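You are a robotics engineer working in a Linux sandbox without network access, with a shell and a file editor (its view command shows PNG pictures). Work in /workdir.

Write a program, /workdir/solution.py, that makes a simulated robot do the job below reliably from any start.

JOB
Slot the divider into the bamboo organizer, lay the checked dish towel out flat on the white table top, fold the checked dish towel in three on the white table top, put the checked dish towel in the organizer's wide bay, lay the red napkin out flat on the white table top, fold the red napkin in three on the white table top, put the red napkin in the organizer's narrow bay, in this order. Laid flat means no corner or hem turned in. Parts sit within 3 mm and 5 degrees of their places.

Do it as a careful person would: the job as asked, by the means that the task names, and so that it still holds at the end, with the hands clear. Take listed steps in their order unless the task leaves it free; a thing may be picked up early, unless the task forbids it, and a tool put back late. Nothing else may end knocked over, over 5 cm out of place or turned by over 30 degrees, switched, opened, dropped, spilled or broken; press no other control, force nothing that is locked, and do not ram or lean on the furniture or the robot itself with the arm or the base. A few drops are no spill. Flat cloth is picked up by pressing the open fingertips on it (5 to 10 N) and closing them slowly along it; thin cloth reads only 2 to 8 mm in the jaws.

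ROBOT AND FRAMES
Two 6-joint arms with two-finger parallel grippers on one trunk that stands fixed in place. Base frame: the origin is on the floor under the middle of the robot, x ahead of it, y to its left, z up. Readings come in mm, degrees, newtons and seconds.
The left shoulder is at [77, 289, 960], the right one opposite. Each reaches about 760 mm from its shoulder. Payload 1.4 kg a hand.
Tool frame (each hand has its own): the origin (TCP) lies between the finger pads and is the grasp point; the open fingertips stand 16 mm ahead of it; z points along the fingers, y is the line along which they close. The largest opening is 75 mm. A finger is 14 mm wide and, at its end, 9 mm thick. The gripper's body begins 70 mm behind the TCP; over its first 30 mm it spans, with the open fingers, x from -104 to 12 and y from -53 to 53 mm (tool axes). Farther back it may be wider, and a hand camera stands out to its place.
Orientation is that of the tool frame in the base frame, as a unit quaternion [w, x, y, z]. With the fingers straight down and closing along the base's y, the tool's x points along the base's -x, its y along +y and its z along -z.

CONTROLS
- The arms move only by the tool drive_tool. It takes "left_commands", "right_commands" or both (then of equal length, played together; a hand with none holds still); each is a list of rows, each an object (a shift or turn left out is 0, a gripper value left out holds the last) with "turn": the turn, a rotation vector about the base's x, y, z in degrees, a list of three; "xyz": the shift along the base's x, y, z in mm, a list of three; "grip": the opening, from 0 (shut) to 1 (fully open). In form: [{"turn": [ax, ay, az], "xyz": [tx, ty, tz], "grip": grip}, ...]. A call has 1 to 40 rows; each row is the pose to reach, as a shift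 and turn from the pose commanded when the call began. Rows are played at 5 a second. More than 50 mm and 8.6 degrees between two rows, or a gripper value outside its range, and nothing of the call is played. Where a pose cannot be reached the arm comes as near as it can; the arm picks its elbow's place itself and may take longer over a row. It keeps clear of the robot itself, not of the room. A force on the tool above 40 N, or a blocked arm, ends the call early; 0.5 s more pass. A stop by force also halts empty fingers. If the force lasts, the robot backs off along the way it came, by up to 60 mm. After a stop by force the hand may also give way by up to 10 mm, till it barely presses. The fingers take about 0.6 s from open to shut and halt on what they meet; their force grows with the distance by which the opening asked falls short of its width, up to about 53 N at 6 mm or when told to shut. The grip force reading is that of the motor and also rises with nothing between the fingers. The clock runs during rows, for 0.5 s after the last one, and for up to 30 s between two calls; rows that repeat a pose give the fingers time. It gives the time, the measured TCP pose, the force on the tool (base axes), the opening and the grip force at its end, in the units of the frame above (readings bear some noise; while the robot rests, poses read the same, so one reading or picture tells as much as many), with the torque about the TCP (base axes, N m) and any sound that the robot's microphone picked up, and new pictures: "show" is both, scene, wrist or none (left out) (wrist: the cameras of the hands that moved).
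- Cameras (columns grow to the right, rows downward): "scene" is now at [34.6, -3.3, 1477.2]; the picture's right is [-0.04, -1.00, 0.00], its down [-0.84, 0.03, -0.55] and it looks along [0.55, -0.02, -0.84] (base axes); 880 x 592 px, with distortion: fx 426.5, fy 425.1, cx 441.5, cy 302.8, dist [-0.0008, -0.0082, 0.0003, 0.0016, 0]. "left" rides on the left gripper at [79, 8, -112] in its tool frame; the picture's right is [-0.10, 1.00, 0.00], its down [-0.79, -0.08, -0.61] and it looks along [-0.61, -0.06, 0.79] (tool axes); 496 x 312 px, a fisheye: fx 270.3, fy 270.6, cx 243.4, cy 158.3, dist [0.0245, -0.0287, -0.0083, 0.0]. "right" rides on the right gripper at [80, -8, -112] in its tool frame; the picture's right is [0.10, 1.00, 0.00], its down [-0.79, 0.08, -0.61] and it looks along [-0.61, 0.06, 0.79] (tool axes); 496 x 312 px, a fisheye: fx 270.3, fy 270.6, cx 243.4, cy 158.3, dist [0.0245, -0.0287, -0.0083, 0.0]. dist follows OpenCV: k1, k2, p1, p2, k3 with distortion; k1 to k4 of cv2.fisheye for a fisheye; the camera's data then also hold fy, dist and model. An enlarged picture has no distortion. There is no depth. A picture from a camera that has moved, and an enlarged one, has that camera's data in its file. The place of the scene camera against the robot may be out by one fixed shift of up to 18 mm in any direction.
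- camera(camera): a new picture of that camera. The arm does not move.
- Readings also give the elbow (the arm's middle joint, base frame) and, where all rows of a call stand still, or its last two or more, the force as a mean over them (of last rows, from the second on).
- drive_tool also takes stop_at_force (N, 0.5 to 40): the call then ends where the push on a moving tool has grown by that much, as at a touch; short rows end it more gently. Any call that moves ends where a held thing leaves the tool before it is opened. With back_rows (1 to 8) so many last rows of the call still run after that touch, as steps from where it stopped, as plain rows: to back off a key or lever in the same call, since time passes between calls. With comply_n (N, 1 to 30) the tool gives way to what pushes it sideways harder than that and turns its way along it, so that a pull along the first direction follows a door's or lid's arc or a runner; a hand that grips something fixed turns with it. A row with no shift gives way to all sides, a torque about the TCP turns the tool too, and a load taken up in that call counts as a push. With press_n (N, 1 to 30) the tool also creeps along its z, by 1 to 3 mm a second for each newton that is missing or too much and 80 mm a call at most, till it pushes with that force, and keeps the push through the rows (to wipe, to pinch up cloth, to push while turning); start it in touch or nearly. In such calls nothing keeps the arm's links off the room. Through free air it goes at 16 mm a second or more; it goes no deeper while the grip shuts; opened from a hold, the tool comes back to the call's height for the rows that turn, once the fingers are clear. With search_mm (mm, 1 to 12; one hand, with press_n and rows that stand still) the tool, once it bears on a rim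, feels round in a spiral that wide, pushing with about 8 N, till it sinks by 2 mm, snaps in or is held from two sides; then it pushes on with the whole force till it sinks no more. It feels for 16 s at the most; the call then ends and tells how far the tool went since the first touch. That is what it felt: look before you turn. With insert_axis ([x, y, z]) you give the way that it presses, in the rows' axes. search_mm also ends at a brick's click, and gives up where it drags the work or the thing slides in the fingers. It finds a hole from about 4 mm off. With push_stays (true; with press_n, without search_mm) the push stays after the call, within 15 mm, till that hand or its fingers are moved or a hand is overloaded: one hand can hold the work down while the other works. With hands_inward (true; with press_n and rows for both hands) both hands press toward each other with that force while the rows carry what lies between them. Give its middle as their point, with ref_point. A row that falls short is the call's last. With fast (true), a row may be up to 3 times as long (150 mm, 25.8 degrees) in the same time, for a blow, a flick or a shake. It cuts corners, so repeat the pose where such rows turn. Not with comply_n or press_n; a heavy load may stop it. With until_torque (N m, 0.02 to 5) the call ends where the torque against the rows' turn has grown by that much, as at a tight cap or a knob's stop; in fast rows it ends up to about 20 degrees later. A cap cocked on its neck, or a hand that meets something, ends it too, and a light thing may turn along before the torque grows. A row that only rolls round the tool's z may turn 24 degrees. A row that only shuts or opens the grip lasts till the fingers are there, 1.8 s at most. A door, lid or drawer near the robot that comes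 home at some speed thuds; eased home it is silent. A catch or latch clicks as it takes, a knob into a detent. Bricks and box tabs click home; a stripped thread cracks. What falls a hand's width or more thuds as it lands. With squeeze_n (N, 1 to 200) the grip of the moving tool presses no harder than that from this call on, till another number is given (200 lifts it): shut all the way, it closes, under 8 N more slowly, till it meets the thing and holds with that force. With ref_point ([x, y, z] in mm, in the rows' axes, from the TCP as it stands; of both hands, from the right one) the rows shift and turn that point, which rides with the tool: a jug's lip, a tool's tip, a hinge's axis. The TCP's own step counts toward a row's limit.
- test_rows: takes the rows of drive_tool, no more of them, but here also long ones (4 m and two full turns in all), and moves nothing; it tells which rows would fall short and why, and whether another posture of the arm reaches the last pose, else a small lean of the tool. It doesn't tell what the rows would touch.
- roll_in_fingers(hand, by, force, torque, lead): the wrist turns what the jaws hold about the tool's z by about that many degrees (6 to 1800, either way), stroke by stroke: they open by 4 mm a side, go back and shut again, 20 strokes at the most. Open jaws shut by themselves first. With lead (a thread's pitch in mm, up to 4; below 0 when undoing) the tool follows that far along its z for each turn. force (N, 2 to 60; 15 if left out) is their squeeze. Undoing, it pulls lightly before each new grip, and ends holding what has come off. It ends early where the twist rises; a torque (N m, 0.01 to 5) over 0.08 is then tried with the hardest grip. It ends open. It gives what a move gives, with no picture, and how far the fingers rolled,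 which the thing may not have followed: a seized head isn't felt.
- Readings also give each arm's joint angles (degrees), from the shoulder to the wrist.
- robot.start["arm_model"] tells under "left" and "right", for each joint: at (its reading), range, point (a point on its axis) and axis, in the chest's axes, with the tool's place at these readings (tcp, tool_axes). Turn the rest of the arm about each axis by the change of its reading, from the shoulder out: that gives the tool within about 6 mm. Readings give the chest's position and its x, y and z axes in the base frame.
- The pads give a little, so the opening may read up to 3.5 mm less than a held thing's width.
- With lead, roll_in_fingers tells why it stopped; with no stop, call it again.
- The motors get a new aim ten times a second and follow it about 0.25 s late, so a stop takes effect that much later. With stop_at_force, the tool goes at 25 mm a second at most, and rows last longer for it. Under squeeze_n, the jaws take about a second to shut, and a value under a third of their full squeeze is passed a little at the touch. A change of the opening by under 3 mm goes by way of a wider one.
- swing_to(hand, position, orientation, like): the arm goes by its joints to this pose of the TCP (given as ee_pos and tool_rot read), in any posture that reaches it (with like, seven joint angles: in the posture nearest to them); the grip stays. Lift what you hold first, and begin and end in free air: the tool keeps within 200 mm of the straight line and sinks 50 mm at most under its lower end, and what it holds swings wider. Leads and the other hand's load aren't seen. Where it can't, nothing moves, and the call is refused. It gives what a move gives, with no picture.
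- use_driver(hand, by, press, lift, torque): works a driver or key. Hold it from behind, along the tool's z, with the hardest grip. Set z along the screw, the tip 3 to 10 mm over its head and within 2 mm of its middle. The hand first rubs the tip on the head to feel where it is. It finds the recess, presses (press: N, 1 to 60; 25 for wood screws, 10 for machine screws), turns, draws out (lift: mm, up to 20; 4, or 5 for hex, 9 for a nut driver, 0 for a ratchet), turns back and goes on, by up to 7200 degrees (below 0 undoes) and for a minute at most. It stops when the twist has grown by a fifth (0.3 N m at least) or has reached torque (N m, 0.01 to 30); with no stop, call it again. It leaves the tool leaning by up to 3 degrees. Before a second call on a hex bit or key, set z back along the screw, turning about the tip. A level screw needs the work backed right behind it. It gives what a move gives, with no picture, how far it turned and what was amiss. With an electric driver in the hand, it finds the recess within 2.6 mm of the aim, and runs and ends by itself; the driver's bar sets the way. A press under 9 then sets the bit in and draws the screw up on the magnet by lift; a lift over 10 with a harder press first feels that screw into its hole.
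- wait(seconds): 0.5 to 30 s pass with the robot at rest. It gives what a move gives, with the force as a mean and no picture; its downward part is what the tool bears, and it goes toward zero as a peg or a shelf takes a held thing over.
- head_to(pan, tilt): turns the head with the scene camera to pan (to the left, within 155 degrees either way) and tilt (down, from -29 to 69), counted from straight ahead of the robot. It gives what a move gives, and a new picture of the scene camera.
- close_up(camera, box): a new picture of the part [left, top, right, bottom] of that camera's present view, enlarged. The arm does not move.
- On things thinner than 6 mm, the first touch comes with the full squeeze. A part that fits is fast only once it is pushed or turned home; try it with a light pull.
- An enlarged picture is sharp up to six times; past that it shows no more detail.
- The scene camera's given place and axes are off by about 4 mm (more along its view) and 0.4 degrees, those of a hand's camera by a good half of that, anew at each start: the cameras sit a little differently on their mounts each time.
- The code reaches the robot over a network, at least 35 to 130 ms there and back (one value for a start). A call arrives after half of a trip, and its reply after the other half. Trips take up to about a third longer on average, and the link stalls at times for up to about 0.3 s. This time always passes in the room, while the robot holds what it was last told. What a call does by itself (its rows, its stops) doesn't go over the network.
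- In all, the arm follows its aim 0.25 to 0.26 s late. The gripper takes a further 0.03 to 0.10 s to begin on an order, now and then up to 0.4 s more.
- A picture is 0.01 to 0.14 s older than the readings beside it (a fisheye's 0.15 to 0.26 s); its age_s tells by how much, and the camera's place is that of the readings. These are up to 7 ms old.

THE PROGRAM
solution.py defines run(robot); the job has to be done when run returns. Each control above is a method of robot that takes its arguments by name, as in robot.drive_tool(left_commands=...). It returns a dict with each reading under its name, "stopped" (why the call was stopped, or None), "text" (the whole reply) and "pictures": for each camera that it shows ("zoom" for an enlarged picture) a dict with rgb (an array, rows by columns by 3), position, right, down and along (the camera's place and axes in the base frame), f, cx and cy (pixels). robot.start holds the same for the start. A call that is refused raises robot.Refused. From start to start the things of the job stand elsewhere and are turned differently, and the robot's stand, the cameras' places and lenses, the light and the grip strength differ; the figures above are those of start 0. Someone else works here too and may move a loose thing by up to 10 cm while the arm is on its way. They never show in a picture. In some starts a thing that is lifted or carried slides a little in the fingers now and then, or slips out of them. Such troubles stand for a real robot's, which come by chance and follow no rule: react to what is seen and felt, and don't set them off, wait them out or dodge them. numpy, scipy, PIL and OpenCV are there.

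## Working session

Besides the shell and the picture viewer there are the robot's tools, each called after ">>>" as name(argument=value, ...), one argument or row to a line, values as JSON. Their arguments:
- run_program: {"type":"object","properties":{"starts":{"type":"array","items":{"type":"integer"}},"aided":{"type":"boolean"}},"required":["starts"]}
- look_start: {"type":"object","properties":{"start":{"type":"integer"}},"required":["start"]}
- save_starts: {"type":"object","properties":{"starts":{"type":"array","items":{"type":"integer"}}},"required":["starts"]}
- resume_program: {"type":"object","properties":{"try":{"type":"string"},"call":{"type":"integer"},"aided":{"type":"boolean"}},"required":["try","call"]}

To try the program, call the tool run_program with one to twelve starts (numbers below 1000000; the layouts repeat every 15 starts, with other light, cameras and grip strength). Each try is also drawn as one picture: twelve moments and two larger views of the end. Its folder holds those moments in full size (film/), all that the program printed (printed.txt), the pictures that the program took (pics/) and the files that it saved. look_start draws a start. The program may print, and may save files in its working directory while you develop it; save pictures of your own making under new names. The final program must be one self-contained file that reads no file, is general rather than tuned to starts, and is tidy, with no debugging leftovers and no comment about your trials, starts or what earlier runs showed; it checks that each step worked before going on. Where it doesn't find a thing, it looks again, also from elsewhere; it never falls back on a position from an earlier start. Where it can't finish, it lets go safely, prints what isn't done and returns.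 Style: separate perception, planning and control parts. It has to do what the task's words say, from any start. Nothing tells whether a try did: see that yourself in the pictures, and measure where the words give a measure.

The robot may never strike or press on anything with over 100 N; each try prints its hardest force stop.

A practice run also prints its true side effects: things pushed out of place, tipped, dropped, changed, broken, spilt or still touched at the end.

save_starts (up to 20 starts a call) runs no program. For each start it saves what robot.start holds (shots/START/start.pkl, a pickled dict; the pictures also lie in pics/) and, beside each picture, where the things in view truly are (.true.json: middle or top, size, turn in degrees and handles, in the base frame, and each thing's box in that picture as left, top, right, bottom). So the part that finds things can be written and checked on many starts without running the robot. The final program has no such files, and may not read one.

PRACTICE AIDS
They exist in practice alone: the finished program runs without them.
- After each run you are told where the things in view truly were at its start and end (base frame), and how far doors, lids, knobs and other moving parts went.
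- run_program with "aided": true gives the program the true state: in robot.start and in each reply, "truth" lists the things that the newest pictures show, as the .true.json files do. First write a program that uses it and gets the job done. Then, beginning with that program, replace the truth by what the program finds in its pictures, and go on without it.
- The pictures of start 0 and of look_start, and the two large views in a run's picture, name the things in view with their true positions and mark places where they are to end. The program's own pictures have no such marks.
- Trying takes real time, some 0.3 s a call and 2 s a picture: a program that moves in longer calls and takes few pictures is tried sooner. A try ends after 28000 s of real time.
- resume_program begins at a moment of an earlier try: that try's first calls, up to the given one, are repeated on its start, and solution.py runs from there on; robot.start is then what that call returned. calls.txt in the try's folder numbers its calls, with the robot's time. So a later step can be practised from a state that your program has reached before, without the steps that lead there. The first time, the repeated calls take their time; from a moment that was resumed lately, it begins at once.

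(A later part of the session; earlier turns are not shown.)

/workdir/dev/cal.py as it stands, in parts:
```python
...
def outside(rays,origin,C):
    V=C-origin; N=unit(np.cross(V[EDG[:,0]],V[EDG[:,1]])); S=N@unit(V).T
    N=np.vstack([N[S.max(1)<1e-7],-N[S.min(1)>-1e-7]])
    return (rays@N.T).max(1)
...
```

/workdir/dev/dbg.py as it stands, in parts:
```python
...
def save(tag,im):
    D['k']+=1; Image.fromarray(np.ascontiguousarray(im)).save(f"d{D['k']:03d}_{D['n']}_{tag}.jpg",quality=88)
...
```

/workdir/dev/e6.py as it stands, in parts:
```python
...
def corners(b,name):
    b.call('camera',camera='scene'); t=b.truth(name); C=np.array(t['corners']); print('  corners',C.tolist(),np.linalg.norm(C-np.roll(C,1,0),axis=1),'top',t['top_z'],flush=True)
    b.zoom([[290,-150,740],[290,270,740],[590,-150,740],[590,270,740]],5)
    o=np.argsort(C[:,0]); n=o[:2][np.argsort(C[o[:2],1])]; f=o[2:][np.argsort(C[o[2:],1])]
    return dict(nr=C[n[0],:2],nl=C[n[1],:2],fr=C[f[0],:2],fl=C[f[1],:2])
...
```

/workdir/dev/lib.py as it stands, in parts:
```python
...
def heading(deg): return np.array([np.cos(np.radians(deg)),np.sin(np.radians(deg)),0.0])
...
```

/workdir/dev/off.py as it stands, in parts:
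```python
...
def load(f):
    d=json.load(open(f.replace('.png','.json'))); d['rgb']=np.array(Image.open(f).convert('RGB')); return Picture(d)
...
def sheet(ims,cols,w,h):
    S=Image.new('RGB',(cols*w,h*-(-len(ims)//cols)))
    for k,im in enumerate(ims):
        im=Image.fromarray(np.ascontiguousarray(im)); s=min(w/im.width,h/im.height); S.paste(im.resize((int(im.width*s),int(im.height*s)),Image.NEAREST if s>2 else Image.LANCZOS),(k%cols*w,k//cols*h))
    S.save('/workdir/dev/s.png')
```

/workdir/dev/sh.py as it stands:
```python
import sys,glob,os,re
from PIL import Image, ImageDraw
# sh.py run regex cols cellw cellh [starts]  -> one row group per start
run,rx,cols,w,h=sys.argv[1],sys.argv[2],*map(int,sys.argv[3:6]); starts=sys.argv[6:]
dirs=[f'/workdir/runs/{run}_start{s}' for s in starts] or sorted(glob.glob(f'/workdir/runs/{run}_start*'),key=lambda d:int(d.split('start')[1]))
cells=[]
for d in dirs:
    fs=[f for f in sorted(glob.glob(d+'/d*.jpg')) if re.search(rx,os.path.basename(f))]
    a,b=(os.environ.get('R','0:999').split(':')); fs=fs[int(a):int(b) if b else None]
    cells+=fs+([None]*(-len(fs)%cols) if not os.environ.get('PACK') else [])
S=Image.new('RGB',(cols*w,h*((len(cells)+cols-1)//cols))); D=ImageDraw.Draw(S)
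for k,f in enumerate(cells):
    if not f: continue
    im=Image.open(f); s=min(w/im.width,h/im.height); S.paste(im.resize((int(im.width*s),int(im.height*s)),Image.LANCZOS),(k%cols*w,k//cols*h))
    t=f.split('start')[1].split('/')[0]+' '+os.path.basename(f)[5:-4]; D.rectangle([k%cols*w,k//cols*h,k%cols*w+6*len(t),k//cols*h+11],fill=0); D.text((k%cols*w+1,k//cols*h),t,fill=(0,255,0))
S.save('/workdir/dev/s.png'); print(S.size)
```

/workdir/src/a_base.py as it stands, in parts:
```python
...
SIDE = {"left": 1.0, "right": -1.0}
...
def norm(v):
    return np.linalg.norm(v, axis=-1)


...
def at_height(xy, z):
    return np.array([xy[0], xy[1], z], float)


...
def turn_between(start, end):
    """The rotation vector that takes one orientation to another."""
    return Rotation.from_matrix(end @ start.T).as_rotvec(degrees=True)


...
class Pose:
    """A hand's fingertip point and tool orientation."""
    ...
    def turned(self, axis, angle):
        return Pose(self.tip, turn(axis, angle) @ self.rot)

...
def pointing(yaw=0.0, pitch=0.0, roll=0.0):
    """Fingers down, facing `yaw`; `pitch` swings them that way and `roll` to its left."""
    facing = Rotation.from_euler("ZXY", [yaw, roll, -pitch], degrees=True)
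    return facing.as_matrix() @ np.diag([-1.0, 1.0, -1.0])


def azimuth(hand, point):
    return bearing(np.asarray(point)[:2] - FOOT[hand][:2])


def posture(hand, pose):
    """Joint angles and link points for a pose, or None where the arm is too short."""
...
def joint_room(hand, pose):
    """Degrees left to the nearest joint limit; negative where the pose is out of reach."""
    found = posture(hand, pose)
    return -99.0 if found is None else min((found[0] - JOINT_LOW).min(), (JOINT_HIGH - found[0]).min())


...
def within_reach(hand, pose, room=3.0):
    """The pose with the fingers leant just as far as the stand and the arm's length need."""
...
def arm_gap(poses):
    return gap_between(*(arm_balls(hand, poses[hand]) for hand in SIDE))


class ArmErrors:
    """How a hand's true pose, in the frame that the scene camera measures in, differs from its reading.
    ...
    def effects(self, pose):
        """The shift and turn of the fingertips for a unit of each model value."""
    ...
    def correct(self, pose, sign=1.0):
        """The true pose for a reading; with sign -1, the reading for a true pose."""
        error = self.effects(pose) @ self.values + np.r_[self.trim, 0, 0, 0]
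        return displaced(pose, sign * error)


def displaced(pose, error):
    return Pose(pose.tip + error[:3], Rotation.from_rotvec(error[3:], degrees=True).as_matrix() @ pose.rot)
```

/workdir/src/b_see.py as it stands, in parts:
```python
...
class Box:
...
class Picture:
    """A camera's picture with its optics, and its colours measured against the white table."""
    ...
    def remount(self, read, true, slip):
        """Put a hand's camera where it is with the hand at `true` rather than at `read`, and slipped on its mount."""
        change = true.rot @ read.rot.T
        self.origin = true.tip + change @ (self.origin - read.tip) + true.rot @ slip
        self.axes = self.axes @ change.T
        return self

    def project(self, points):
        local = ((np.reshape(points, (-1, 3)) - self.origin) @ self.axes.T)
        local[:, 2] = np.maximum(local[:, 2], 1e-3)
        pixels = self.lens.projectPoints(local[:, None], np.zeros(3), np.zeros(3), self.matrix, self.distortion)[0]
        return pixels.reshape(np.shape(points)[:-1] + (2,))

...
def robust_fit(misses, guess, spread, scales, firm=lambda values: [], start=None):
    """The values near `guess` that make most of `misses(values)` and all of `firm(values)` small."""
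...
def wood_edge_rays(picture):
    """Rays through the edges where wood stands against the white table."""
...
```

```bash
cd /workdir && cat > dev/t39.py <<'EOF'
exec(open('dev/off.py').read())
for hand,ks in (('right',(0,1,5)),('left',(0,3,4))):
  for k in ks:
    for s in (1,3,7,26,28,48):
        A=[r for r in pickle.load(open(f'dev/al_{s}.pkl','rb')) if r['hand']==hand][4*k:4*k+4]
        roll=lambda R:np.degrees(np.arcsin(R[2,1]))
        print(hand,k,s,'true roll',np.array([roll(r['trot']) for r in A]),'read',np.array([roll(r['rot']) for r in A]),'slip',A[1]['ttip'][:2]-A[0]['ttip'][:2],A[2]['ttip'][:2]-A[1]['ttip'][:2],'F',A[1]['force']-A[2]['force'])
EOF
python3 dev/t39.py
```

```text
right 0 1 true roll [-0.7 -0.2 -0.7 -1. ] read [2.  2.5 2.1 2.1] slip [ 0.6 -1.5] [-1.5 -1.3] F [ 0.1  0.3 10.1]
right 0 3 true roll [-1.3 -0.2 -0.7 -1.1] read [3.8 4.8 4.4 4.2] slip [1.5 0.9] [ 0.1 -0. ] F [-1.3 -2.1  9. ]
right 0 7 true roll [-0.3 -0.4 -0.8 -0.8] read [1.  0.8 0.5 0.6] slip [1.8 0.5] [-1.1 -1.1] F [-0.5 -2.1  9.8]
right 0 26 true roll [ 0.  -0.5 -0.7 -0.8] read [4.7 3.9 4.  4.1] slip [ 3.6 -0.3] [ 0.2 -0.3] F [-3.3 -2.3 10.9]
right 0 28 true roll [-0.8 -0.4 -1.1 -1.7] read [-2.7 -2.5 -2.9 -3.4] slip [0.9 0.5] [1.7 0.7] F [-2.6 -4.1  9.3]
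right 0 48 true roll [-1.2 -0.4 -0.8 -1. ] read [4.  4.7 4.6 4.5] slip [2.6 0.9] [-0.2  0.1] F [-2.1 -1.  11.6]
right 1 1 true roll [-0.5 -0.6 -0.4  0.2] read [-0.8 -0.7 -0.5 -0.5] slip [-0.8  0.1] [-1.  -1.4] F [ 0.1 -0.9 11. ]
right 1 3 true roll [-0.2 -0.9 -0.5  0.4] read [-1.1 -1.4 -1.3 -0.9] slip [0.7 0.7] [-0.4 -0.2] F [-3.4 -1.8 11.8]
right 1 7 true roll [-0.8 -0.8 -0.6  0.4] read [1.2 1.6 1.7 1.8] slip [0.1 2.2] [-0.4 -0.9] F [-2.7 -1.4 10.1]
right 1 26 true roll [-0.9 -1.7 -1.1 -0.1] read [-2.4 -2.9 -2.4 -2.3] slip [0.9 0.7] [-2.3 -1. ] F [-2.7 -1.8  9.9]
right 1 28 true roll [-0.1 -0.3 -0.3 -0. ] read [-0.4 -0.4 -0.4 -0.5] slip [1.6 0.6] [0.8 0.5] F [-3.1 -1.8  9.9]
right 1 48 true roll [-0.2 -0.1 -0.2  0.6] read [-1.  -0.9 -1.  -0.5] slip [0.3 1.8] [-1.1 -0.5] F [-2.5  0.5 10.9]
right 5 1 true roll [-0.1  0.3 -0.1  0.3] read [1.8 2.5 2.  1.7] slip [0.9 1.1] [-1. -2.] F [-1.1 -1.1 10.4]
right 5 3 true roll [-0.1 -0.5 -0.8  0.1] read [4.1 3.9 3.6 3.9] slip [-0.6  0. ] [-0.  -1.3] F [-1.7 -3.2 11.8]
right 5 7 true roll [0.2 0.  0.1 0.7] read [1.2 1.2 1.2 1. ] slip [2.  1.1] [-0.5  0.8] F [-0.6 -0.7  8.5]
right 5 26 true roll [ 0.  -0.2  0.1  0.8] read [3.8 3.9 3.9 3.7] slip [-0.6 -1.7] [3.3 0.7] F [-3.  -1.6 11.6]
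right 5 28 true roll [-0.3  0.  -0.2 -0.1] read [-2.6 -2.3 -2.5 -3. ] slip [-0.2 -0.7] [ 0.9 -0. ] F [-2.5 -0.9  8.9]
right 5 48 true roll [ 0.1  0.1 -0.   0.4] read [4.3 4.3 4.3 4.1] slip [0.1 1.1] [ 0.2 -0.4] F [-2.2 -1.  10.7]
left 0 1 true roll [0.1 0.1 0.5 0.3] read [-1.2 -1.1 -0.8 -0.9] slip [ 3.4 -1.2] [-2.5  1.5] F [-2.1  0.8 10.2]
left 0 3 true roll [-0.6 -0.2  0.   0.1] read [0.1 0.7 0.8 1. ] slip [ 3.9 -0.3] [-2.7  1.5] F [-5.4  3.1 10.4]
left 0 7 true roll [-0.3 -0.3  0.   0.2] read [1.2 1.3 1.4 1.4] slip [2.2 2.2] [-2.4  1.1] F [-3.9  2.3 12.2]
left 0 26 true roll [-0.4 -0.1  0.5  0.5] read [-0.8 -0.4  0.1  0.1] slip [1.5 2.4] [-3.5  2.4] F [-1.7 -0.3  9.8]
left 0 28 true roll [-0.  -0.1  0.2  0.2] read [-0.1  0.   0.3  0.4] slip [ 3.4 -0.4] [-3.1  1.3] F [-5.3  1.4  9.6]
left 0 48 true roll [-0.2 -0.2  0.1  0.3] read [0.5 0.7 0.9 1.1] slip [1.4 0.3] [-2.4  1.4] F [-3.7  2.5 12.2]
left 3 1 true roll [-2.4 -2.  -1.5 -3.2] read [-3.5 -3.2 -2.8 -4.2] slip [ 1.  -1.7] [-3.7  2.2] F [-0.8  0.8  7.6]
left 3 3 true roll [-1.9 -1.2 -0.7 -3.2] read [-1.7 -1.2 -0.6 -3.1] slip [ 1.8 -1.8] [-5.9  3. ] F [-2.9  0.6  8. ]
left 3 7 true roll [-3.2 -3.3 -2.5 -3.9] read [-2.1 -2.1 -1.5 -3. ] slip [ 1.  -0.2] [-4.   2.7] F [-1.6  1.1  5.9]
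left 3 26 true roll [-2.4 -2.5 -1.8 -2.5] read [-3.6 -3.7 -3.2 -3.7] slip [ 3.2 -1.2] [-3.   2.2] F [-3.2  1.5  9.4]
left 3 28 true roll [-2.2 -2.2 -1.5 -3.8] read [-2.3 -2.3 -1.7 -3.9] slip [-0.2 -0.6] [-5.2  3.6] F [-6.9  6.   6.6]
left 3 48 true roll [-1.9 -1.9 -1.5 -3.2] read [-1.6 -1.6 -1.3 -2.9] slip [-0.2  0.2] [-3.2  1.1] F [-0.7  0.7  8. ]
left 4 1 true roll [ 0.2 -0.6 -0.2  0.1] read [-0.5 -1.2 -0.9 -0.5] slip [ 3.4 -2.3] [-3.   2.4] F [-2.3  1.9 13. ]
left 4 3 true roll [-0.5 -0.7 -0.4 -0.2] read [0.3 0.2 0.3 0.7] slip [ 1.1 -0.2] [-2.4  1.3] F [-2.9  1.6 16. ]
left 4 7 true roll [-0.7 -0.7 -0.6 -0.3] read [0.8 0.9 0.9 1. ] slip [2.5 1.4] [-1.1  1.8] F [-2.6  0.5 10.9]
left 4 26 true roll [ 0.1 -0.3 -0.1  0. ] read [-1.1 -1.5 -1.3 -1.2] slip [ 2.4 -1.5] [1.4 1.2] F [-0.8  1.6  4.3]
left 4 28 true roll [-0.1 -0.4  0.1 -0.1] read [ 0.2 -0.   0.2  0.1] slip [4.4 1.4] [-2.3  1.1] F [-1.1  0.2  8.7]
left 4 48 true roll [-0.1 -0.4 -0.5 -0.4] read [0.9 0.6 0.5 0.6] slip [ 2.2 -2. ] [-0.2  0.3] F [-1.   0.5 10.6]
```

```bash
cd /workdir && cat > dev/t40.py <<'EOF'
exec(open('dev/off.py').read())
def pic_of(d): return Picture({**d,'rgb':cv2.imdecode(d['png'],1)})
ims=[]
for s in (1,3,7,26,28,48):
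    R=pickle.load(open(f'runs/040_start{s}/rec.pkl','rb')); hand='right'
    cal=[r for r in R['rec'] if r['kind']=='cal' and r['hand']==hand][0]; org=Box(**cal['organizer'])
    A=[r for r in pickle.load(open(f'dev/al_{s}.pkl','rb')) if r['hand']==hand][:16]; A=[r for r in A if r['tag']!='touch']
    e=ArmErrors(hand); J=np.vstack([e.effects(Pose(r['tip'],r['rot'])) for r in A]); y=np.concatenate([np.r_[r['ttip']-r['tip'],turn_between(r['rot'],r['trot'])] for r in A])
    w=np.tile([1,1,1,3,3,3],len(A))/1.0; v=np.linalg.lstsq(np.vstack([J*w[:,None],np.diag(1/e.SPREAD)]),np.r_[y*w,np.zeros(12)],rcond=None)[0]
    print(s,'fit',v,'rms',(y-J@v).reshape(-1,6).std(0),'cam',cal['camera'],'org',org.centre-R['off'],org.yaw); e.values=v
    for r in [r for r in R['rec'] if r['kind']=='hand' and r['tag']=='cal' and r['hand']==hand]:
        read=Pose(r['tip'],r['rot']); p=pic_of(r['data']).remount(read,e.correct(read),cal['camera'])
        if s in (1,28):
            im=p.rgb.astype(np.uint8).copy(); c=org.corners()
            for i,j in Box.EDGES:
                for q in p.project(np.linspace(c[i],c[j],2+int(norm(c[i]-c[j])/4))): cv2.circle(im,(int(round(q[0])),int(round(q[1]))),0,(0,255,0),-1)
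            ims.append(im)
sheet(ims,4,496,312)
EOF
python3 dev/t40.py
```

```text
1 fit [ 0.3  0.  -0.1  2.1 -0.6 -2.1  8.4 -6.7 -0.2  0.1  0.5 -0.4] rms [0.7 1.1 1.6 0.2 0.2 0.2] cam [ 1.8 -0.5  1.1] org [ 485.  -322.   762.5] 0.013728873632478348
3 fit [ 0.5  0.1 -0.3  4.1 -1.4 -2.9 16.6 12.8  4.8  1.2 -1.  -0.4] rms [0.9 0.9 1.4 0.3 0.2 0.3] cam [1.7 1.9 0.9] org [ 485.1 -322.1  762.5] -0.13766519987764528
7 fit [ 0.8 -0.2  0.6 -0.6 -1.7 -1.3 14.2 -5.2 -5.6 -2.2  1.4  1.2] rms [0.5 1.1 1.8 0.3 0.2 0.2] cam [ 0.4 -0.8  0.3] org [ 485.  -321.9  762.5] 0.25833111429546446
26 fit [ 0.5 -0.2  0.2  4.1 -1.6 -0.6 18.6  1.7  3.  -1.4  0.6 -0. ] rms [0.6 1.1 1.1 0.2 0.2 0.3] cam [-0.4  0.1 -0.3] org [ 485.1 -322.1  762.5] -0.06167798552403566
28 fit [ 0.4  0.  -0.2 -0.7  0.2  3.5  2.3  1.8 12.3  1.4 -0.1 -1.2] rms [0.7 1.2 1.7 0.3 0.1 0.3] cam [1.2 1.2 0.6] org [ 485.  -322.1  762.5] 0.07597799719140351
48 fit [ 0.5  0.5 -0.6  4.2 -1.3 -3.1  0.5  9.2 -6.3  3.1  0.7 -1.8] rms [0.8 1.2 0.8 0.3 0.2 0.2] cam [2.8 3.8 1.5] org [ 485.1 -322.1  762.5] 0.16516176411380123
```

View /workdir/dev/s.png

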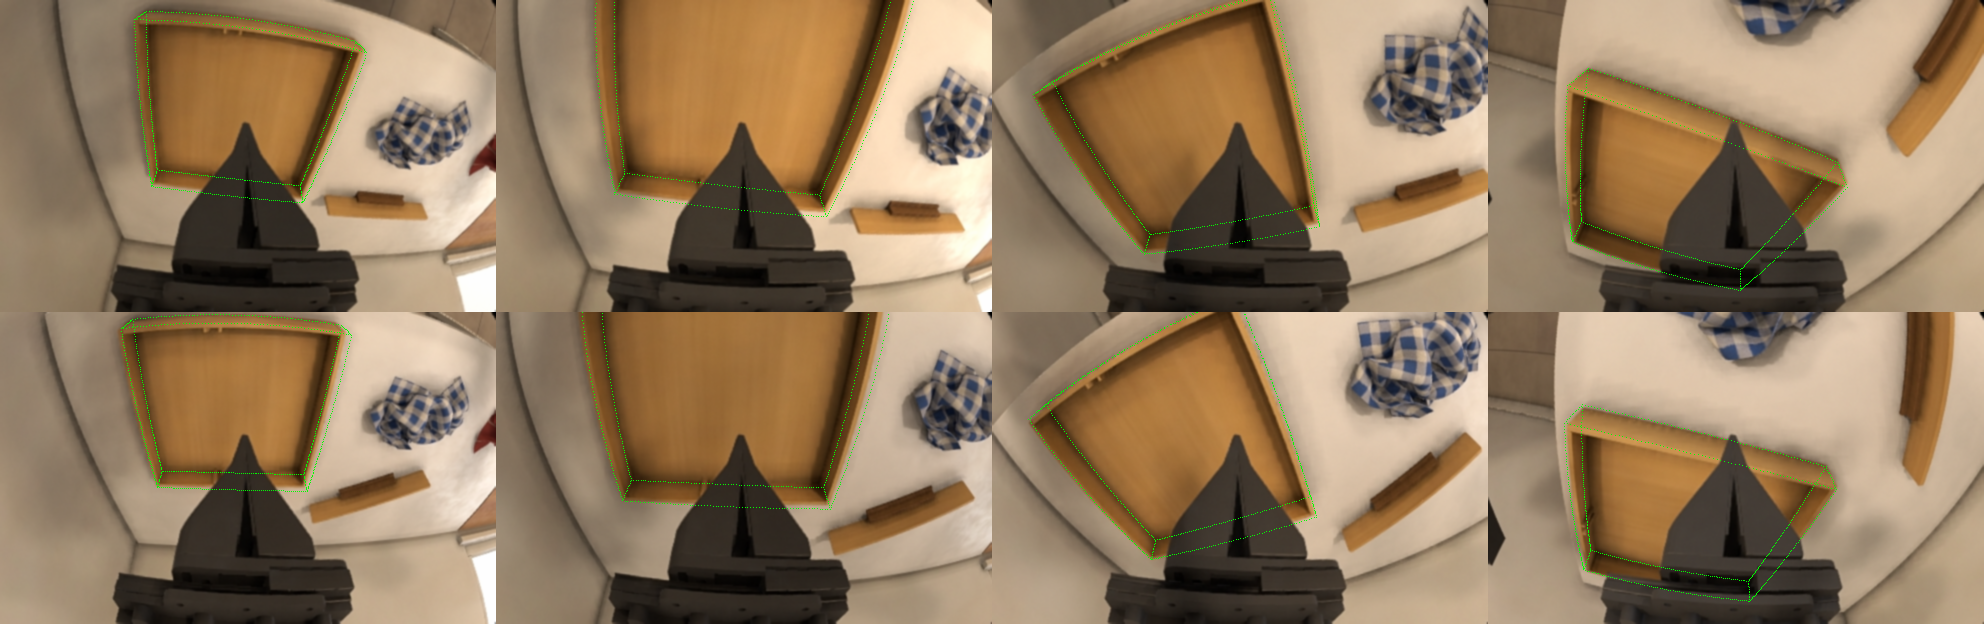

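```bash
cd /workdir && cat > dev/t41.py <<'EOF'
exec(open('dev/off.py').read())
import sys,time
def pic_of(d): return Picture({**d,'rgb':cv2.imdecode(d['png'],1)})
def fit(errors,views,touches,organizer,spread,play,start):
    sights=[]
    for pose,picture in views:
        rays=wood_edge_rays(picture); near=np.abs(organizer.outside(picture.origin,rays))<0.2
        sights.append((pose,errors.effects(pose),(picture.origin-pose.tip)@pose.rot,rays[near]@pose.rot))
    def misses(values):
        angles=[]
        for k,(pose,effects,origin,rays) in enumerate(sights):
            true=displaced(pose,effects@values[:12]+effects[:,3:6]@values[12+3*k:15+3*k])
            angles.append(organizer.outside(true.tip+true.rot@origin,rays@true.rot.T))
        return np.degrees(np.concatenate(angles))
    heights=[(pose.tip[2]-organizer.foot,errors.effects(pose)[2]) for pose in touches]
    v=robust_fit(misses,np.zeros(24),np.r_[spread,np.full(12,play)],(1.5,0.6,0.3),lambda t:[3*(h+e@t[:12]) for h,e in heights],np.r_[start,np.zeros(12)])
    return v
S0=ArmErrors.SPREAD; T=np.array([.5,.15,.15,3,2.5,4,10,10,10,.4,.4,.4]); T2=np.array([.3,.05,.05,3,2.5,4,10,10,10,.2,.2,.2])
hand=sys.argv[1]
data=[]
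for s in (1,3,7,26,28,48):
    R=pickle.load(open(f'runs/040_start{s}/rec.pkl','rb')); cal=[r for r in R['rec'] if r['kind']=='cal' and r['hand']==hand][0]; org=Box(**cal['organizer'])
    A=[r for r in pickle.load(open(f'dev/al_{s}.pkl','rb')) if r['hand']==hand][:12 if hand=='right' else 8]
    views=[(Pose(r['tip'],r['rot']),pic_of(r['data'])) for r in R['rec'] if r['kind']=='hand' and r['tag']=='cal' and r['hand']==hand]
    for p,pic in views: pic.remount(p,p,cal['camera'])
    data.append((cal,org,A,views))
for name,sp,play in (('now',S0,1e-3),('tight',T,1e-3),('tighter',T2,1e-3),('play',S0,.3),('tight+play',T,.15),('tighter+play',T2,.1)):
    res=[];vs=[];t0=time.time()
    for cal,org,A,views in data:
        e=ArmErrors(hand); v=fit(e,views,[Pose(cal['tip'],cal['rot'])],org,sp,play,cal['values']); e.values=v[:12]; vs.append(v[12:])
        for r in A:
            m=e.correct(Pose(r['tip'],r['rot'])); res.append(np.r_[r['ttip']-m.tip,turn_between(m.rot,r['trot'])])
    res=np.array(res); print(hand,name,'mean',res.mean(0),'sd',res.std(0),'max',np.abs(res).max(0),'%.1fs'%((time.time()-t0)/6))
    if name=='tight+play': print(np.array(vs))
EOF
python3 dev/t41.py right > /tmp/r.txt & python3 dev/t41.py left; wait; cat /tmp/r.txt
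```

```text
left now mean [-3.1 -1.4  2.2 -0.1 -0.3  0.8] sd [3.3 1.5 1.5 0.2 0.3 0.3] max [8.8 4.6 5.5 0.5 0.9 1.3] 0.5s
left tight mean [-3.3 -2.5  2.2 -0.1 -0.4  0.9] sd [2.8 1.8 1.5 0.3 0.3 0.3] max [6.9 7.5 5.5 0.6 1.  1.4] 0.5s
left tighter mean [-3.9 -2.4  2.1 -0.1 -0.4  0.9] sd [2.6 1.8 1.5 0.3 0.3 0.2] max [7.6 7.4 5.6 0.7 1.1 1.4] 0.4s
left play mean [-2.  -1.9  1.9 -0.3 -0.2  0.7] sd [2.4 1.6 1.5 0.2 0.3 0.3] max [6.2 5.1 5.3 0.8 0.8 1.1] 0.3s
left tight+play mean [-3.4 -2.2  1.9 -0.2 -0.2  0.8] sd [1.8 1.7 1.5 0.2 0.3 0.2] max [6.4 6.7 5.3 0.7 0.8 1.2] 0.4s
[[-0.2  0.1 -0.  -0.1  0.1 -0.1  0.1  0.   0.   0.1 -0.1  0.1]
 [-0.1  0.   0.  -0.1  0.1 -0.1  0.1 -0.   0.   0.2 -0.1  0.1]
 [-0.2 -0.  -0.  -0.1 -0.  -0.1  0.1  0.1  0.   0.2 -0.1  0.1]
 [-0.2  0.1 -0.1  0.1 -0.   0.   0.1  0.   0.  -0.  -0.1  0.1]
 [-0.2  0.  -0.  -0.2  0.  -0.1  0.2  0.   0.   0.2 -0.1  0.1]
 [-0.2  0.  -0.  -0.1 -0.  -0.   0.1  0.   0.   0.1 -0.1  0.1]]
left tighter+play mean [-3.8 -2.2  1.9 -0.2 -0.3  0.8] sd [2.  1.8 1.5 0.2 0.3 0.2] max [7.  6.8 5.4 0.7 0.9 1.3] 0.4s
right now mean [ 0.7 -8.1 -3.6 -0.6 -0.   0.4] sd [2.  3.9 2.7 0.3 0.4 0.4] max [ 6.2 18.6  9.7  1.3  1.1  1.2] 0.5s
right tight mean [-1.2 -2.1 -2.2 -0.4 -0.3  0.5] sd [3.  2.7 2.2 0.4 0.7 0.4] max [6.6 8.  8.  1.5 1.8 1.4] 0.6s
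right tighter mean [-2.4 -1.1 -1.8 -0.4 -0.5  0.5] sd [3.  2.7 2.2 0.4 0.7 0.4] max [8.  7.2 7.5 1.3 1.9 1.5] 0.5s
right play mean [ 1.4 -6.7 -3.  -0.7  0.1  0.3] sd [1.6 4.2 2.5 0.4 0.5 0.4] max [ 5.2 16.6  8.5  1.5  1.   1.2] 0.4s
right tight+play mean [-0.  -3.7 -2.4 -0.6  0.2  0.3] sd [2.8 3.4 2.3 0.4 0.7 0.4] max [ 6.7 11.7  8.2  1.6  1.4  1.2] 0.4s
[[ 0.   0.2 -0.  -0.1  0.3  0.  -0.  -0.  -0.1  0.2 -0.4  0. ]
 [ 0.   0.1 -0.  -0.1  0.2  0.  -0.1 -0.  -0.1  0.3 -0.3  0.1]
 [-0.1  0.2 -0.  -0.   0.3 -0.  -0.1 -0.1 -0.   0.2 -0.4  0.1]
 [-0.   0.1  0.  -0.   0.2 -0.  -0.2 -0.1 -0.1  0.2 -0.2  0.1]
 [-0.1  0.3 -0.  -0.1  0.1  0.   0.  -0.  -0.1  0.3 -0.4  0. ]
 [ 0.   0.2 -0.  -0.1  0.1  0.  -0.  -0.  -0.   0.2 -0.3  0.1]]
right tighter+play mean [-1.1 -2.5 -2.1 -0.5 -0.   0.4] sd [2.9 3.1 2.2 0.4 0.7 0.4] max [7.  9.3 7.8 1.5 1.5 1.3] 0.4s
```

```bash
cd /workdir && cat > dev/t42.py <<'EOF'
exec(open('dev/off.py').read())
def pic_of(d): return Picture({**d,'rgb':cv2.imdecode(d['png'],1)})
out={}
for hand in SIDE:
  for s in (1,3,7,26,28,48):
    R=pickle.load(open(f'runs/040_start{s}/rec.pkl','rb')); cal=[r for r in R['rec'] if r['kind']=='cal' and r['hand']==hand][0]; org=Box(**cal['organizer'])
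    e=ArmErrors(hand); e.values=cal['values']; M=[]
    for r in [r for r in R['rec'] if r['kind']=='hand' and r['tag']=='cal' and r['hand']==hand]:
        p=Pose(r['tip'],r['rot']); pic=pic_of(r['data']).remount(p,p,cal['camera']); rays=wood_edge_rays(pic); rays=rays[np.abs(org.outside(pic.origin,rays))<0.2]@p.rot; o=(pic.origin-p.tip)@p.rot
        def m(x):
            t=displaced(p,x); return np.degrees(org.outside(t.tip+t.rot@o,rays@t.rot.T))
        x0=e.effects(p)@e.values; x=robust_fit(m,x0,np.array([20,20,20,3,3,3.]),(0.6,0.3)); ok=np.abs(m(x))<0.3
        J=np.stack([(m(x+d)-m(x-d))[ok]/0.02 for d in np.eye(6)*0.01],1); I=J.T@J/0.1**2*25/ok.sum()+np.diag([1e-3]*3+[1e-2]*3)
        M.append(dict(kind='view',pose=p,y=x,W=np.linalg.cholesky(I).T,load=0))
    for r in [r for r in pickle.load(open(f'dev/al_{s}.pkl','rb')) if r['hand']==hand][:16 if hand=='right' else 12]:
        if r['tag'] in('hover','high'): M.append(dict(kind='cloth',pose=Pose(r['tip'],r['rot']),y=np.r_[r['ttip']-r['tip'],turn_between(r['rot'],r['trot'])],W=np.diag([.6,.6,.8,5,5,5.]),load=0))
    out[hand,s]=(M,Pose(cal['tip'],cal['rot']),org.foot)
def levers(hand,pose,com):
    shoulder,elbow,_,knuckle,wrist,front=posture(hand,within_reach(hand,pose,-20))[1]; across=at_height(heading(azimuth(hand,wrist)+90),0)
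    c=pose.tip+pose.rot@com
    return np.array([-np.cross(a,c-p)[2] for p,a in [(shoulder,across),(elbow,across),(knuckle,across),(wrist,front),(wrist,pose.rot[:,2])]])
for k,(M,_,_) in out.items():
    e=ArmErrors(k[0])
    for m in M: m['J']=e.effects(m['pose']); m['L']=np.stack([levers(k[0],m['pose'],c) for c in np.eye(4,3,-1)],1); m['L'][:,1:]-=m['L'][:,:1]
SP=np.array([.6,.3,.3,3,2.5,4,10,10,10,1,1,1])
def sag(m,t):
    L=m['L']@[1,t[10],0,t[11]]; return m['J'][:,1:6]@(t[:5]*L/100+t[5:10]*np.tanh(L/8))
def solve(M,t,SP=SP):
    A=np.vstack([m['W']@m['J'] for m in M]+[np.diag(1/SP)]); b=np.r_[np.concatenate([m['W']@(m['y']-sag(m,t)) for m in M]),np.zeros(12)]
    v=np.linalg.lstsq(A,b,rcond=None)[0]; return v,A@v-b
def report(name,t):
    tot=sum(np.sum(solve(M,t)[1]**2) for M,_,_ in out.values()); print(name,'chi2 %.0f'%tot,np.round(t,2).tolist())
    for hand in SIDE:
        res=[]
        for (h,s),(M,_,_) in out.items():
            if h==hand: v=solve([m for m in M if m['kind']=='view'],t)[0]; res+=[m['y']-sag(m,t)-m['J']@v for m in M if m['kind']=='cloth']
        res=np.array(res); print('  ',hand,'mean',res.mean(0),'sd',res.std(0))
t0=np.r_[np.zeros(10),-35,-120]; report('none',t0)
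for name,free in (('flex',[0,1,2,3,4]),('flex+com',[0,1,2,3,4,10,11]),('lash',[7,8,9,10,11]),('both',[0,1,2,3,4,7,8,9,10,11]),('j45',[2,3,10,11])):
    def full(x): t=t0.copy(); t[free]=x; return t
    f=optimize.least_squares(lambda x:np.r_[np.concatenate([solve(M,full(x))[1] for M,_,_ in out.values()]),(x-t0[free])/np.r_[np.ones(10),30,30][free]],t0[free]+0.01); report(name,full(f.x))
EOF
time python3 dev/t42.py
```

```text
none chi2 4043 [0.0, 0.0, 0.0, 0.0, 0.0, 0.0, 0.0, 0.0, 0.0, 0.0, -35.0, -120.0]
   left mean [-3.3 -1.9 -1.6 -0.2 -0.4  0.9] sd [2.9 2.2 1.5 0.3 0.3 0.3]
   right mean [ 0.2 -5.1 -5.  -0.6 -0.   0.3] sd [2.6 2.8 2.2 0.3 0.3 0.3]
flex chi2 3290 [0.12, 0.06, 0.65, 0.8, 0.18, 0.0, 0.0, 0.0, 0.0, 0.0, -35.0, -120.0]
   left mean [-5.  -1.6 -1.2 -0.  -0.1  0.8] sd [3.3 2.  1.4 0.3 0.3 0.3]
   right mean [ 1.4 -3.2 -4.  -0.5 -0.3  0.3] sd [2.4 2.6 2.2 0.3 0.3 0.3]
flex+com chi2 3047 [0.08, 0.02, 0.49, 0.62, 0.84, 0.0, 0.0, 0.0, 0.0, 0.0, 22.21, -60.31]
   left mean [-4.9 -1.1 -0.9 -0.   0.   0.7] sd [3.3 2.1 1.5 0.4 0.3 0.3]
   right mean [ 2.4 -2.1 -3.3 -0.6 -0.3  0.2] sd [2.3 2.6 2.1 0.3 0.3 0.3]
lash chi2 3409 [0.0, 0.0, 0.0, 0.0, 0.0, 0.0, 0.0, 0.31, 0.16, 0.52, -29.07, -213.29]
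   left mean [-4.2 -1.3 -0.4 -0.1  0.   0.7] sd [2.9 1.8 1.5 0.4 0.3 0.3]
   right mean [ 2.3 -2.6 -4.2 -0.6 -0.2  0.2] sd [2.6 2.5 2.1 0.3 0.3 0.3]
both chi2 3006 [0.1, 0.09, 0.42, 2.53, 0.04, 0.0, 0.0, 0.15, -0.17, 0.3, -15.36, -98.07]
   left mean [-5.1 -1.4 -1.4 -0.  -0.1  0.8] sd [3.4 2.1 1.5 0.4 0.3 0.3]
   right mean [ 3.4 -1.  -2.9 -0.6 -0.5  0.2] sd [2.2 2.5 2.1 0.3 0.3 0.3]
j45 chi2 3162 [0.0, 0.0, 0.7, 0.85, 0.0, 0.0, 0.0, 0.0, 0.0, 0.0, 13.33, -79.42]
   left mean [-4.6 -1.2 -0.3 -0.   0.   0.7] sd [3.3 1.9 1.5 0.4 0.3 0.3]
   right mean [ 3.4 -2.  -3.6 -0.7 -0.3  0.2] sd [2.3 2.6 2.1 0.3 0.3 0.3]
real	0m2.845s
user	0m3.430s
sys	0m0.104s
```

```bash
cd /workdir && cat > dev/t43.py <<'EOF'
exec(open('dev/off.py').read())
ims=[]
for s in (7,26,3):
    R=pickle.load(open(f'runs/040_start{s}/rec.pkl','rb'))
    z=[r for r in R['rec'] if r['kind']=='zoom' and r['tag'] in('slide','ref')]
    for r in z[1:3]:
        im=cv2.imdecode(r['data']['png'],1); ims.append(cv2.resize(im[170:560,40:340],None,fx=1.3,fy=1.3,interpolation=cv2.INTER_CUBIC))
sheet(ims,6,330,430)
S1=Image.open('dev/s.png'); ims=[]
for s in (7,26,3):
    R=pickle.load(open(f'runs/040_start{s}/rec.pkl','rb'))
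    h=[r for r in R['rec'] if r['kind']=='hand' and r['hand']=='left' and r['tag']=='hover']
    ims.append(cv2.resize(cv2.imdecode(h[1]['data']['png'],1)[20:200,180:460][::-1,::-1],None,fx=2.3,fy=2.3,interpolation=cv2.INTER_CUBIC))
sheet(ims,3,660,420); S2=Image.open('dev/s.png'); S=Image.new('RGB',(1980,850)); S.paste(S1,(0,0)); S.paste(S2,(0,430)); S.save('dev/s.png')
EOF
python3 dev/t43.py
```

```text
Traceback (most recent call last):
  File "/workdir/dev/t43.py", line 14, in <module>
    sheet(ims,3,660,420); S2=Image.open('dev/s.png'); S=Image.new('RGB',(1980,850)); S.paste(S1,(0,0)); S.paste(S2,(0,430)); S.save('dev/s.png')
                                                                                     ~~~~~~~^^^^^^^^^^
OSError: broken data stream when reading image file
```

View /workdir/dev/s.png

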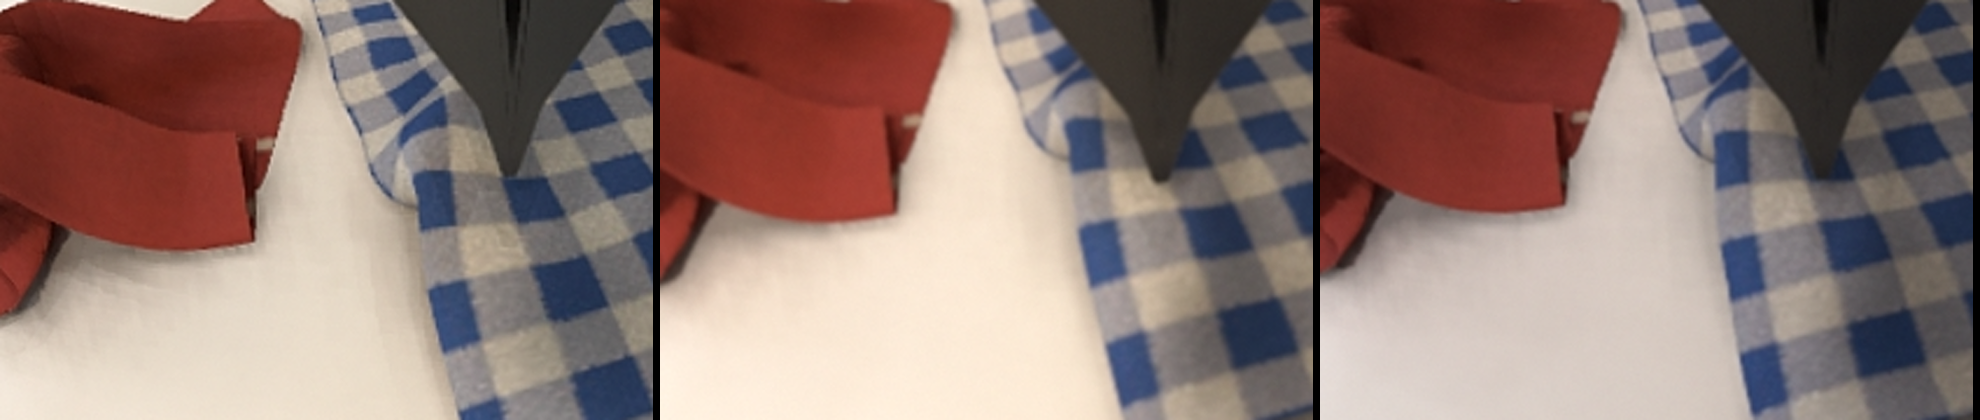

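```bash
cd /workdir && cat > dev/t44.py <<'EOF'
exec(open('dev/off.py').read())
def leans(hand,x,y,pitch,way,z=755):
    ok=[l for l in range(-30,61,5) if joint_room(hand,Pose(np.array([x,y,z]),pointing(0,pitch)).turned([1,0,0],-way*l))>5]
    return (min(ok),max(ok)) if ok else None
for name,way,y0,y1,xs in (('towel right',-1,125,-95,(568,332)),('towel left',1,-3,215,(568,332)),('napkin right',-1,135,25,(550,332)),('napkin right2',-1,95,-15,(550,332))):
    for pitch in (20,26,32,38):
        print(name,pitch,'L start',leans('left',xs[0],y0,pitch,way,742),'end',leans('left',xs[0],y1,pitch,way),'R end',leans('right',xs[1],y1,min(pitch,26),way),
          'gap start %.0f'%arm_gap({h:Pose(np.array([x,y0,745]),pointing(0,pitch if h=='left' else min(pitch,26))) for h,x in zip(SIDE,xs)}),
          'end',[int(arm_gap({h:within_reach(h,Pose(np.array([x,y1,755]),pointing(0,pitch if h=='left' else min(pitch,26))).turned([1,0,0],-way*l)) for h,x,l in zip(SIDE,xs,ls)})) for ls in ((0,0),(30,0),(30,30),(0,30))])
print(Pose(np.array([0,0,0.]),pointing(0,0)).turned([1,0,0],30).tcp)
EOF
python3 dev/t44.py
```

```text
towel right 20 L start (-30, 15) end None R end (-30, 60) gap start 30 end [11, -48, 15, 41]
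towel right 26 L start (-30, 30) end (-30, -25) R end (-30, 60) gap start 39 end [18, -39, 19, 50]
towel right 32 L start (-30, 45) end (-30, -15) R end (-30, 60) gap start 40 end [10, -45, 11, 50]
towel right 38 L start (-30, 60) end (-30, -10) R end (-30, 60) gap start 39 end [1, -53, 6, 51]
towel left 20 L start (15, 60) end (-30, 60) R end (-30, -10) gap start 30 end [30, 47, 38, 16]
towel left 26 L start (5, 60) end (-30, 60) R end (-30, -10) gap start 30 end [38, 52, 39, 20]
towel left 32 L start (-5, 60) end (-30, 60) R end (-30, -10) gap start 33 end [43, 51, 43, 27]
towel left 38 L start (-15, 60) end (-30, 60) R end (-30, -10) gap start 25 end [47, 38, 46, 33]
napkin right 20 L start (-30, 30) end (-30, 0) R end (-30, 60) gap start 14 end [13, -13, 13, 20]
napkin right 26 L start (-30, 40) end (-30, 10) R end (-30, 60) gap start 24 end [23, 0, 17, 28]
napkin right 32 L start (-30, 50) end (-30, 20) R end (-30, 60) gap start 26 end [26, -5, 10, 30]
napkin right 38 L start (-30, 60) end (-30, 30) R end (-30, 60) gap start 29 end [17, -9, 5, 35]
napkin right2 20 L start (-30, 15) end (-30, -10) R end (-30, 60) gap start 14 end [11, -11, 7, 20]
napkin right2 26 L start (-30, 30) end (-30, 0) R end (-30, 60) gap start 24 end [23, -6, 13, 28]
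napkin right2 32 L start (-30, 40) end (-30, 10) R end (-30, 60) gap start 26 end [25, -13, 5, 30]
napkin right2 38 L start (-30, 50) end (-30, 15) R end (-30, 60) gap start 27 end [12, -17, -1, 35]
[ 0.  -8.  13.9]
```

```bash
cd /workdir && PACK=1 python3 dev/sh.py 038 'hang|over|done' 6 325 230 1 28 31 37 56
```

```text
(1950, 920)
```

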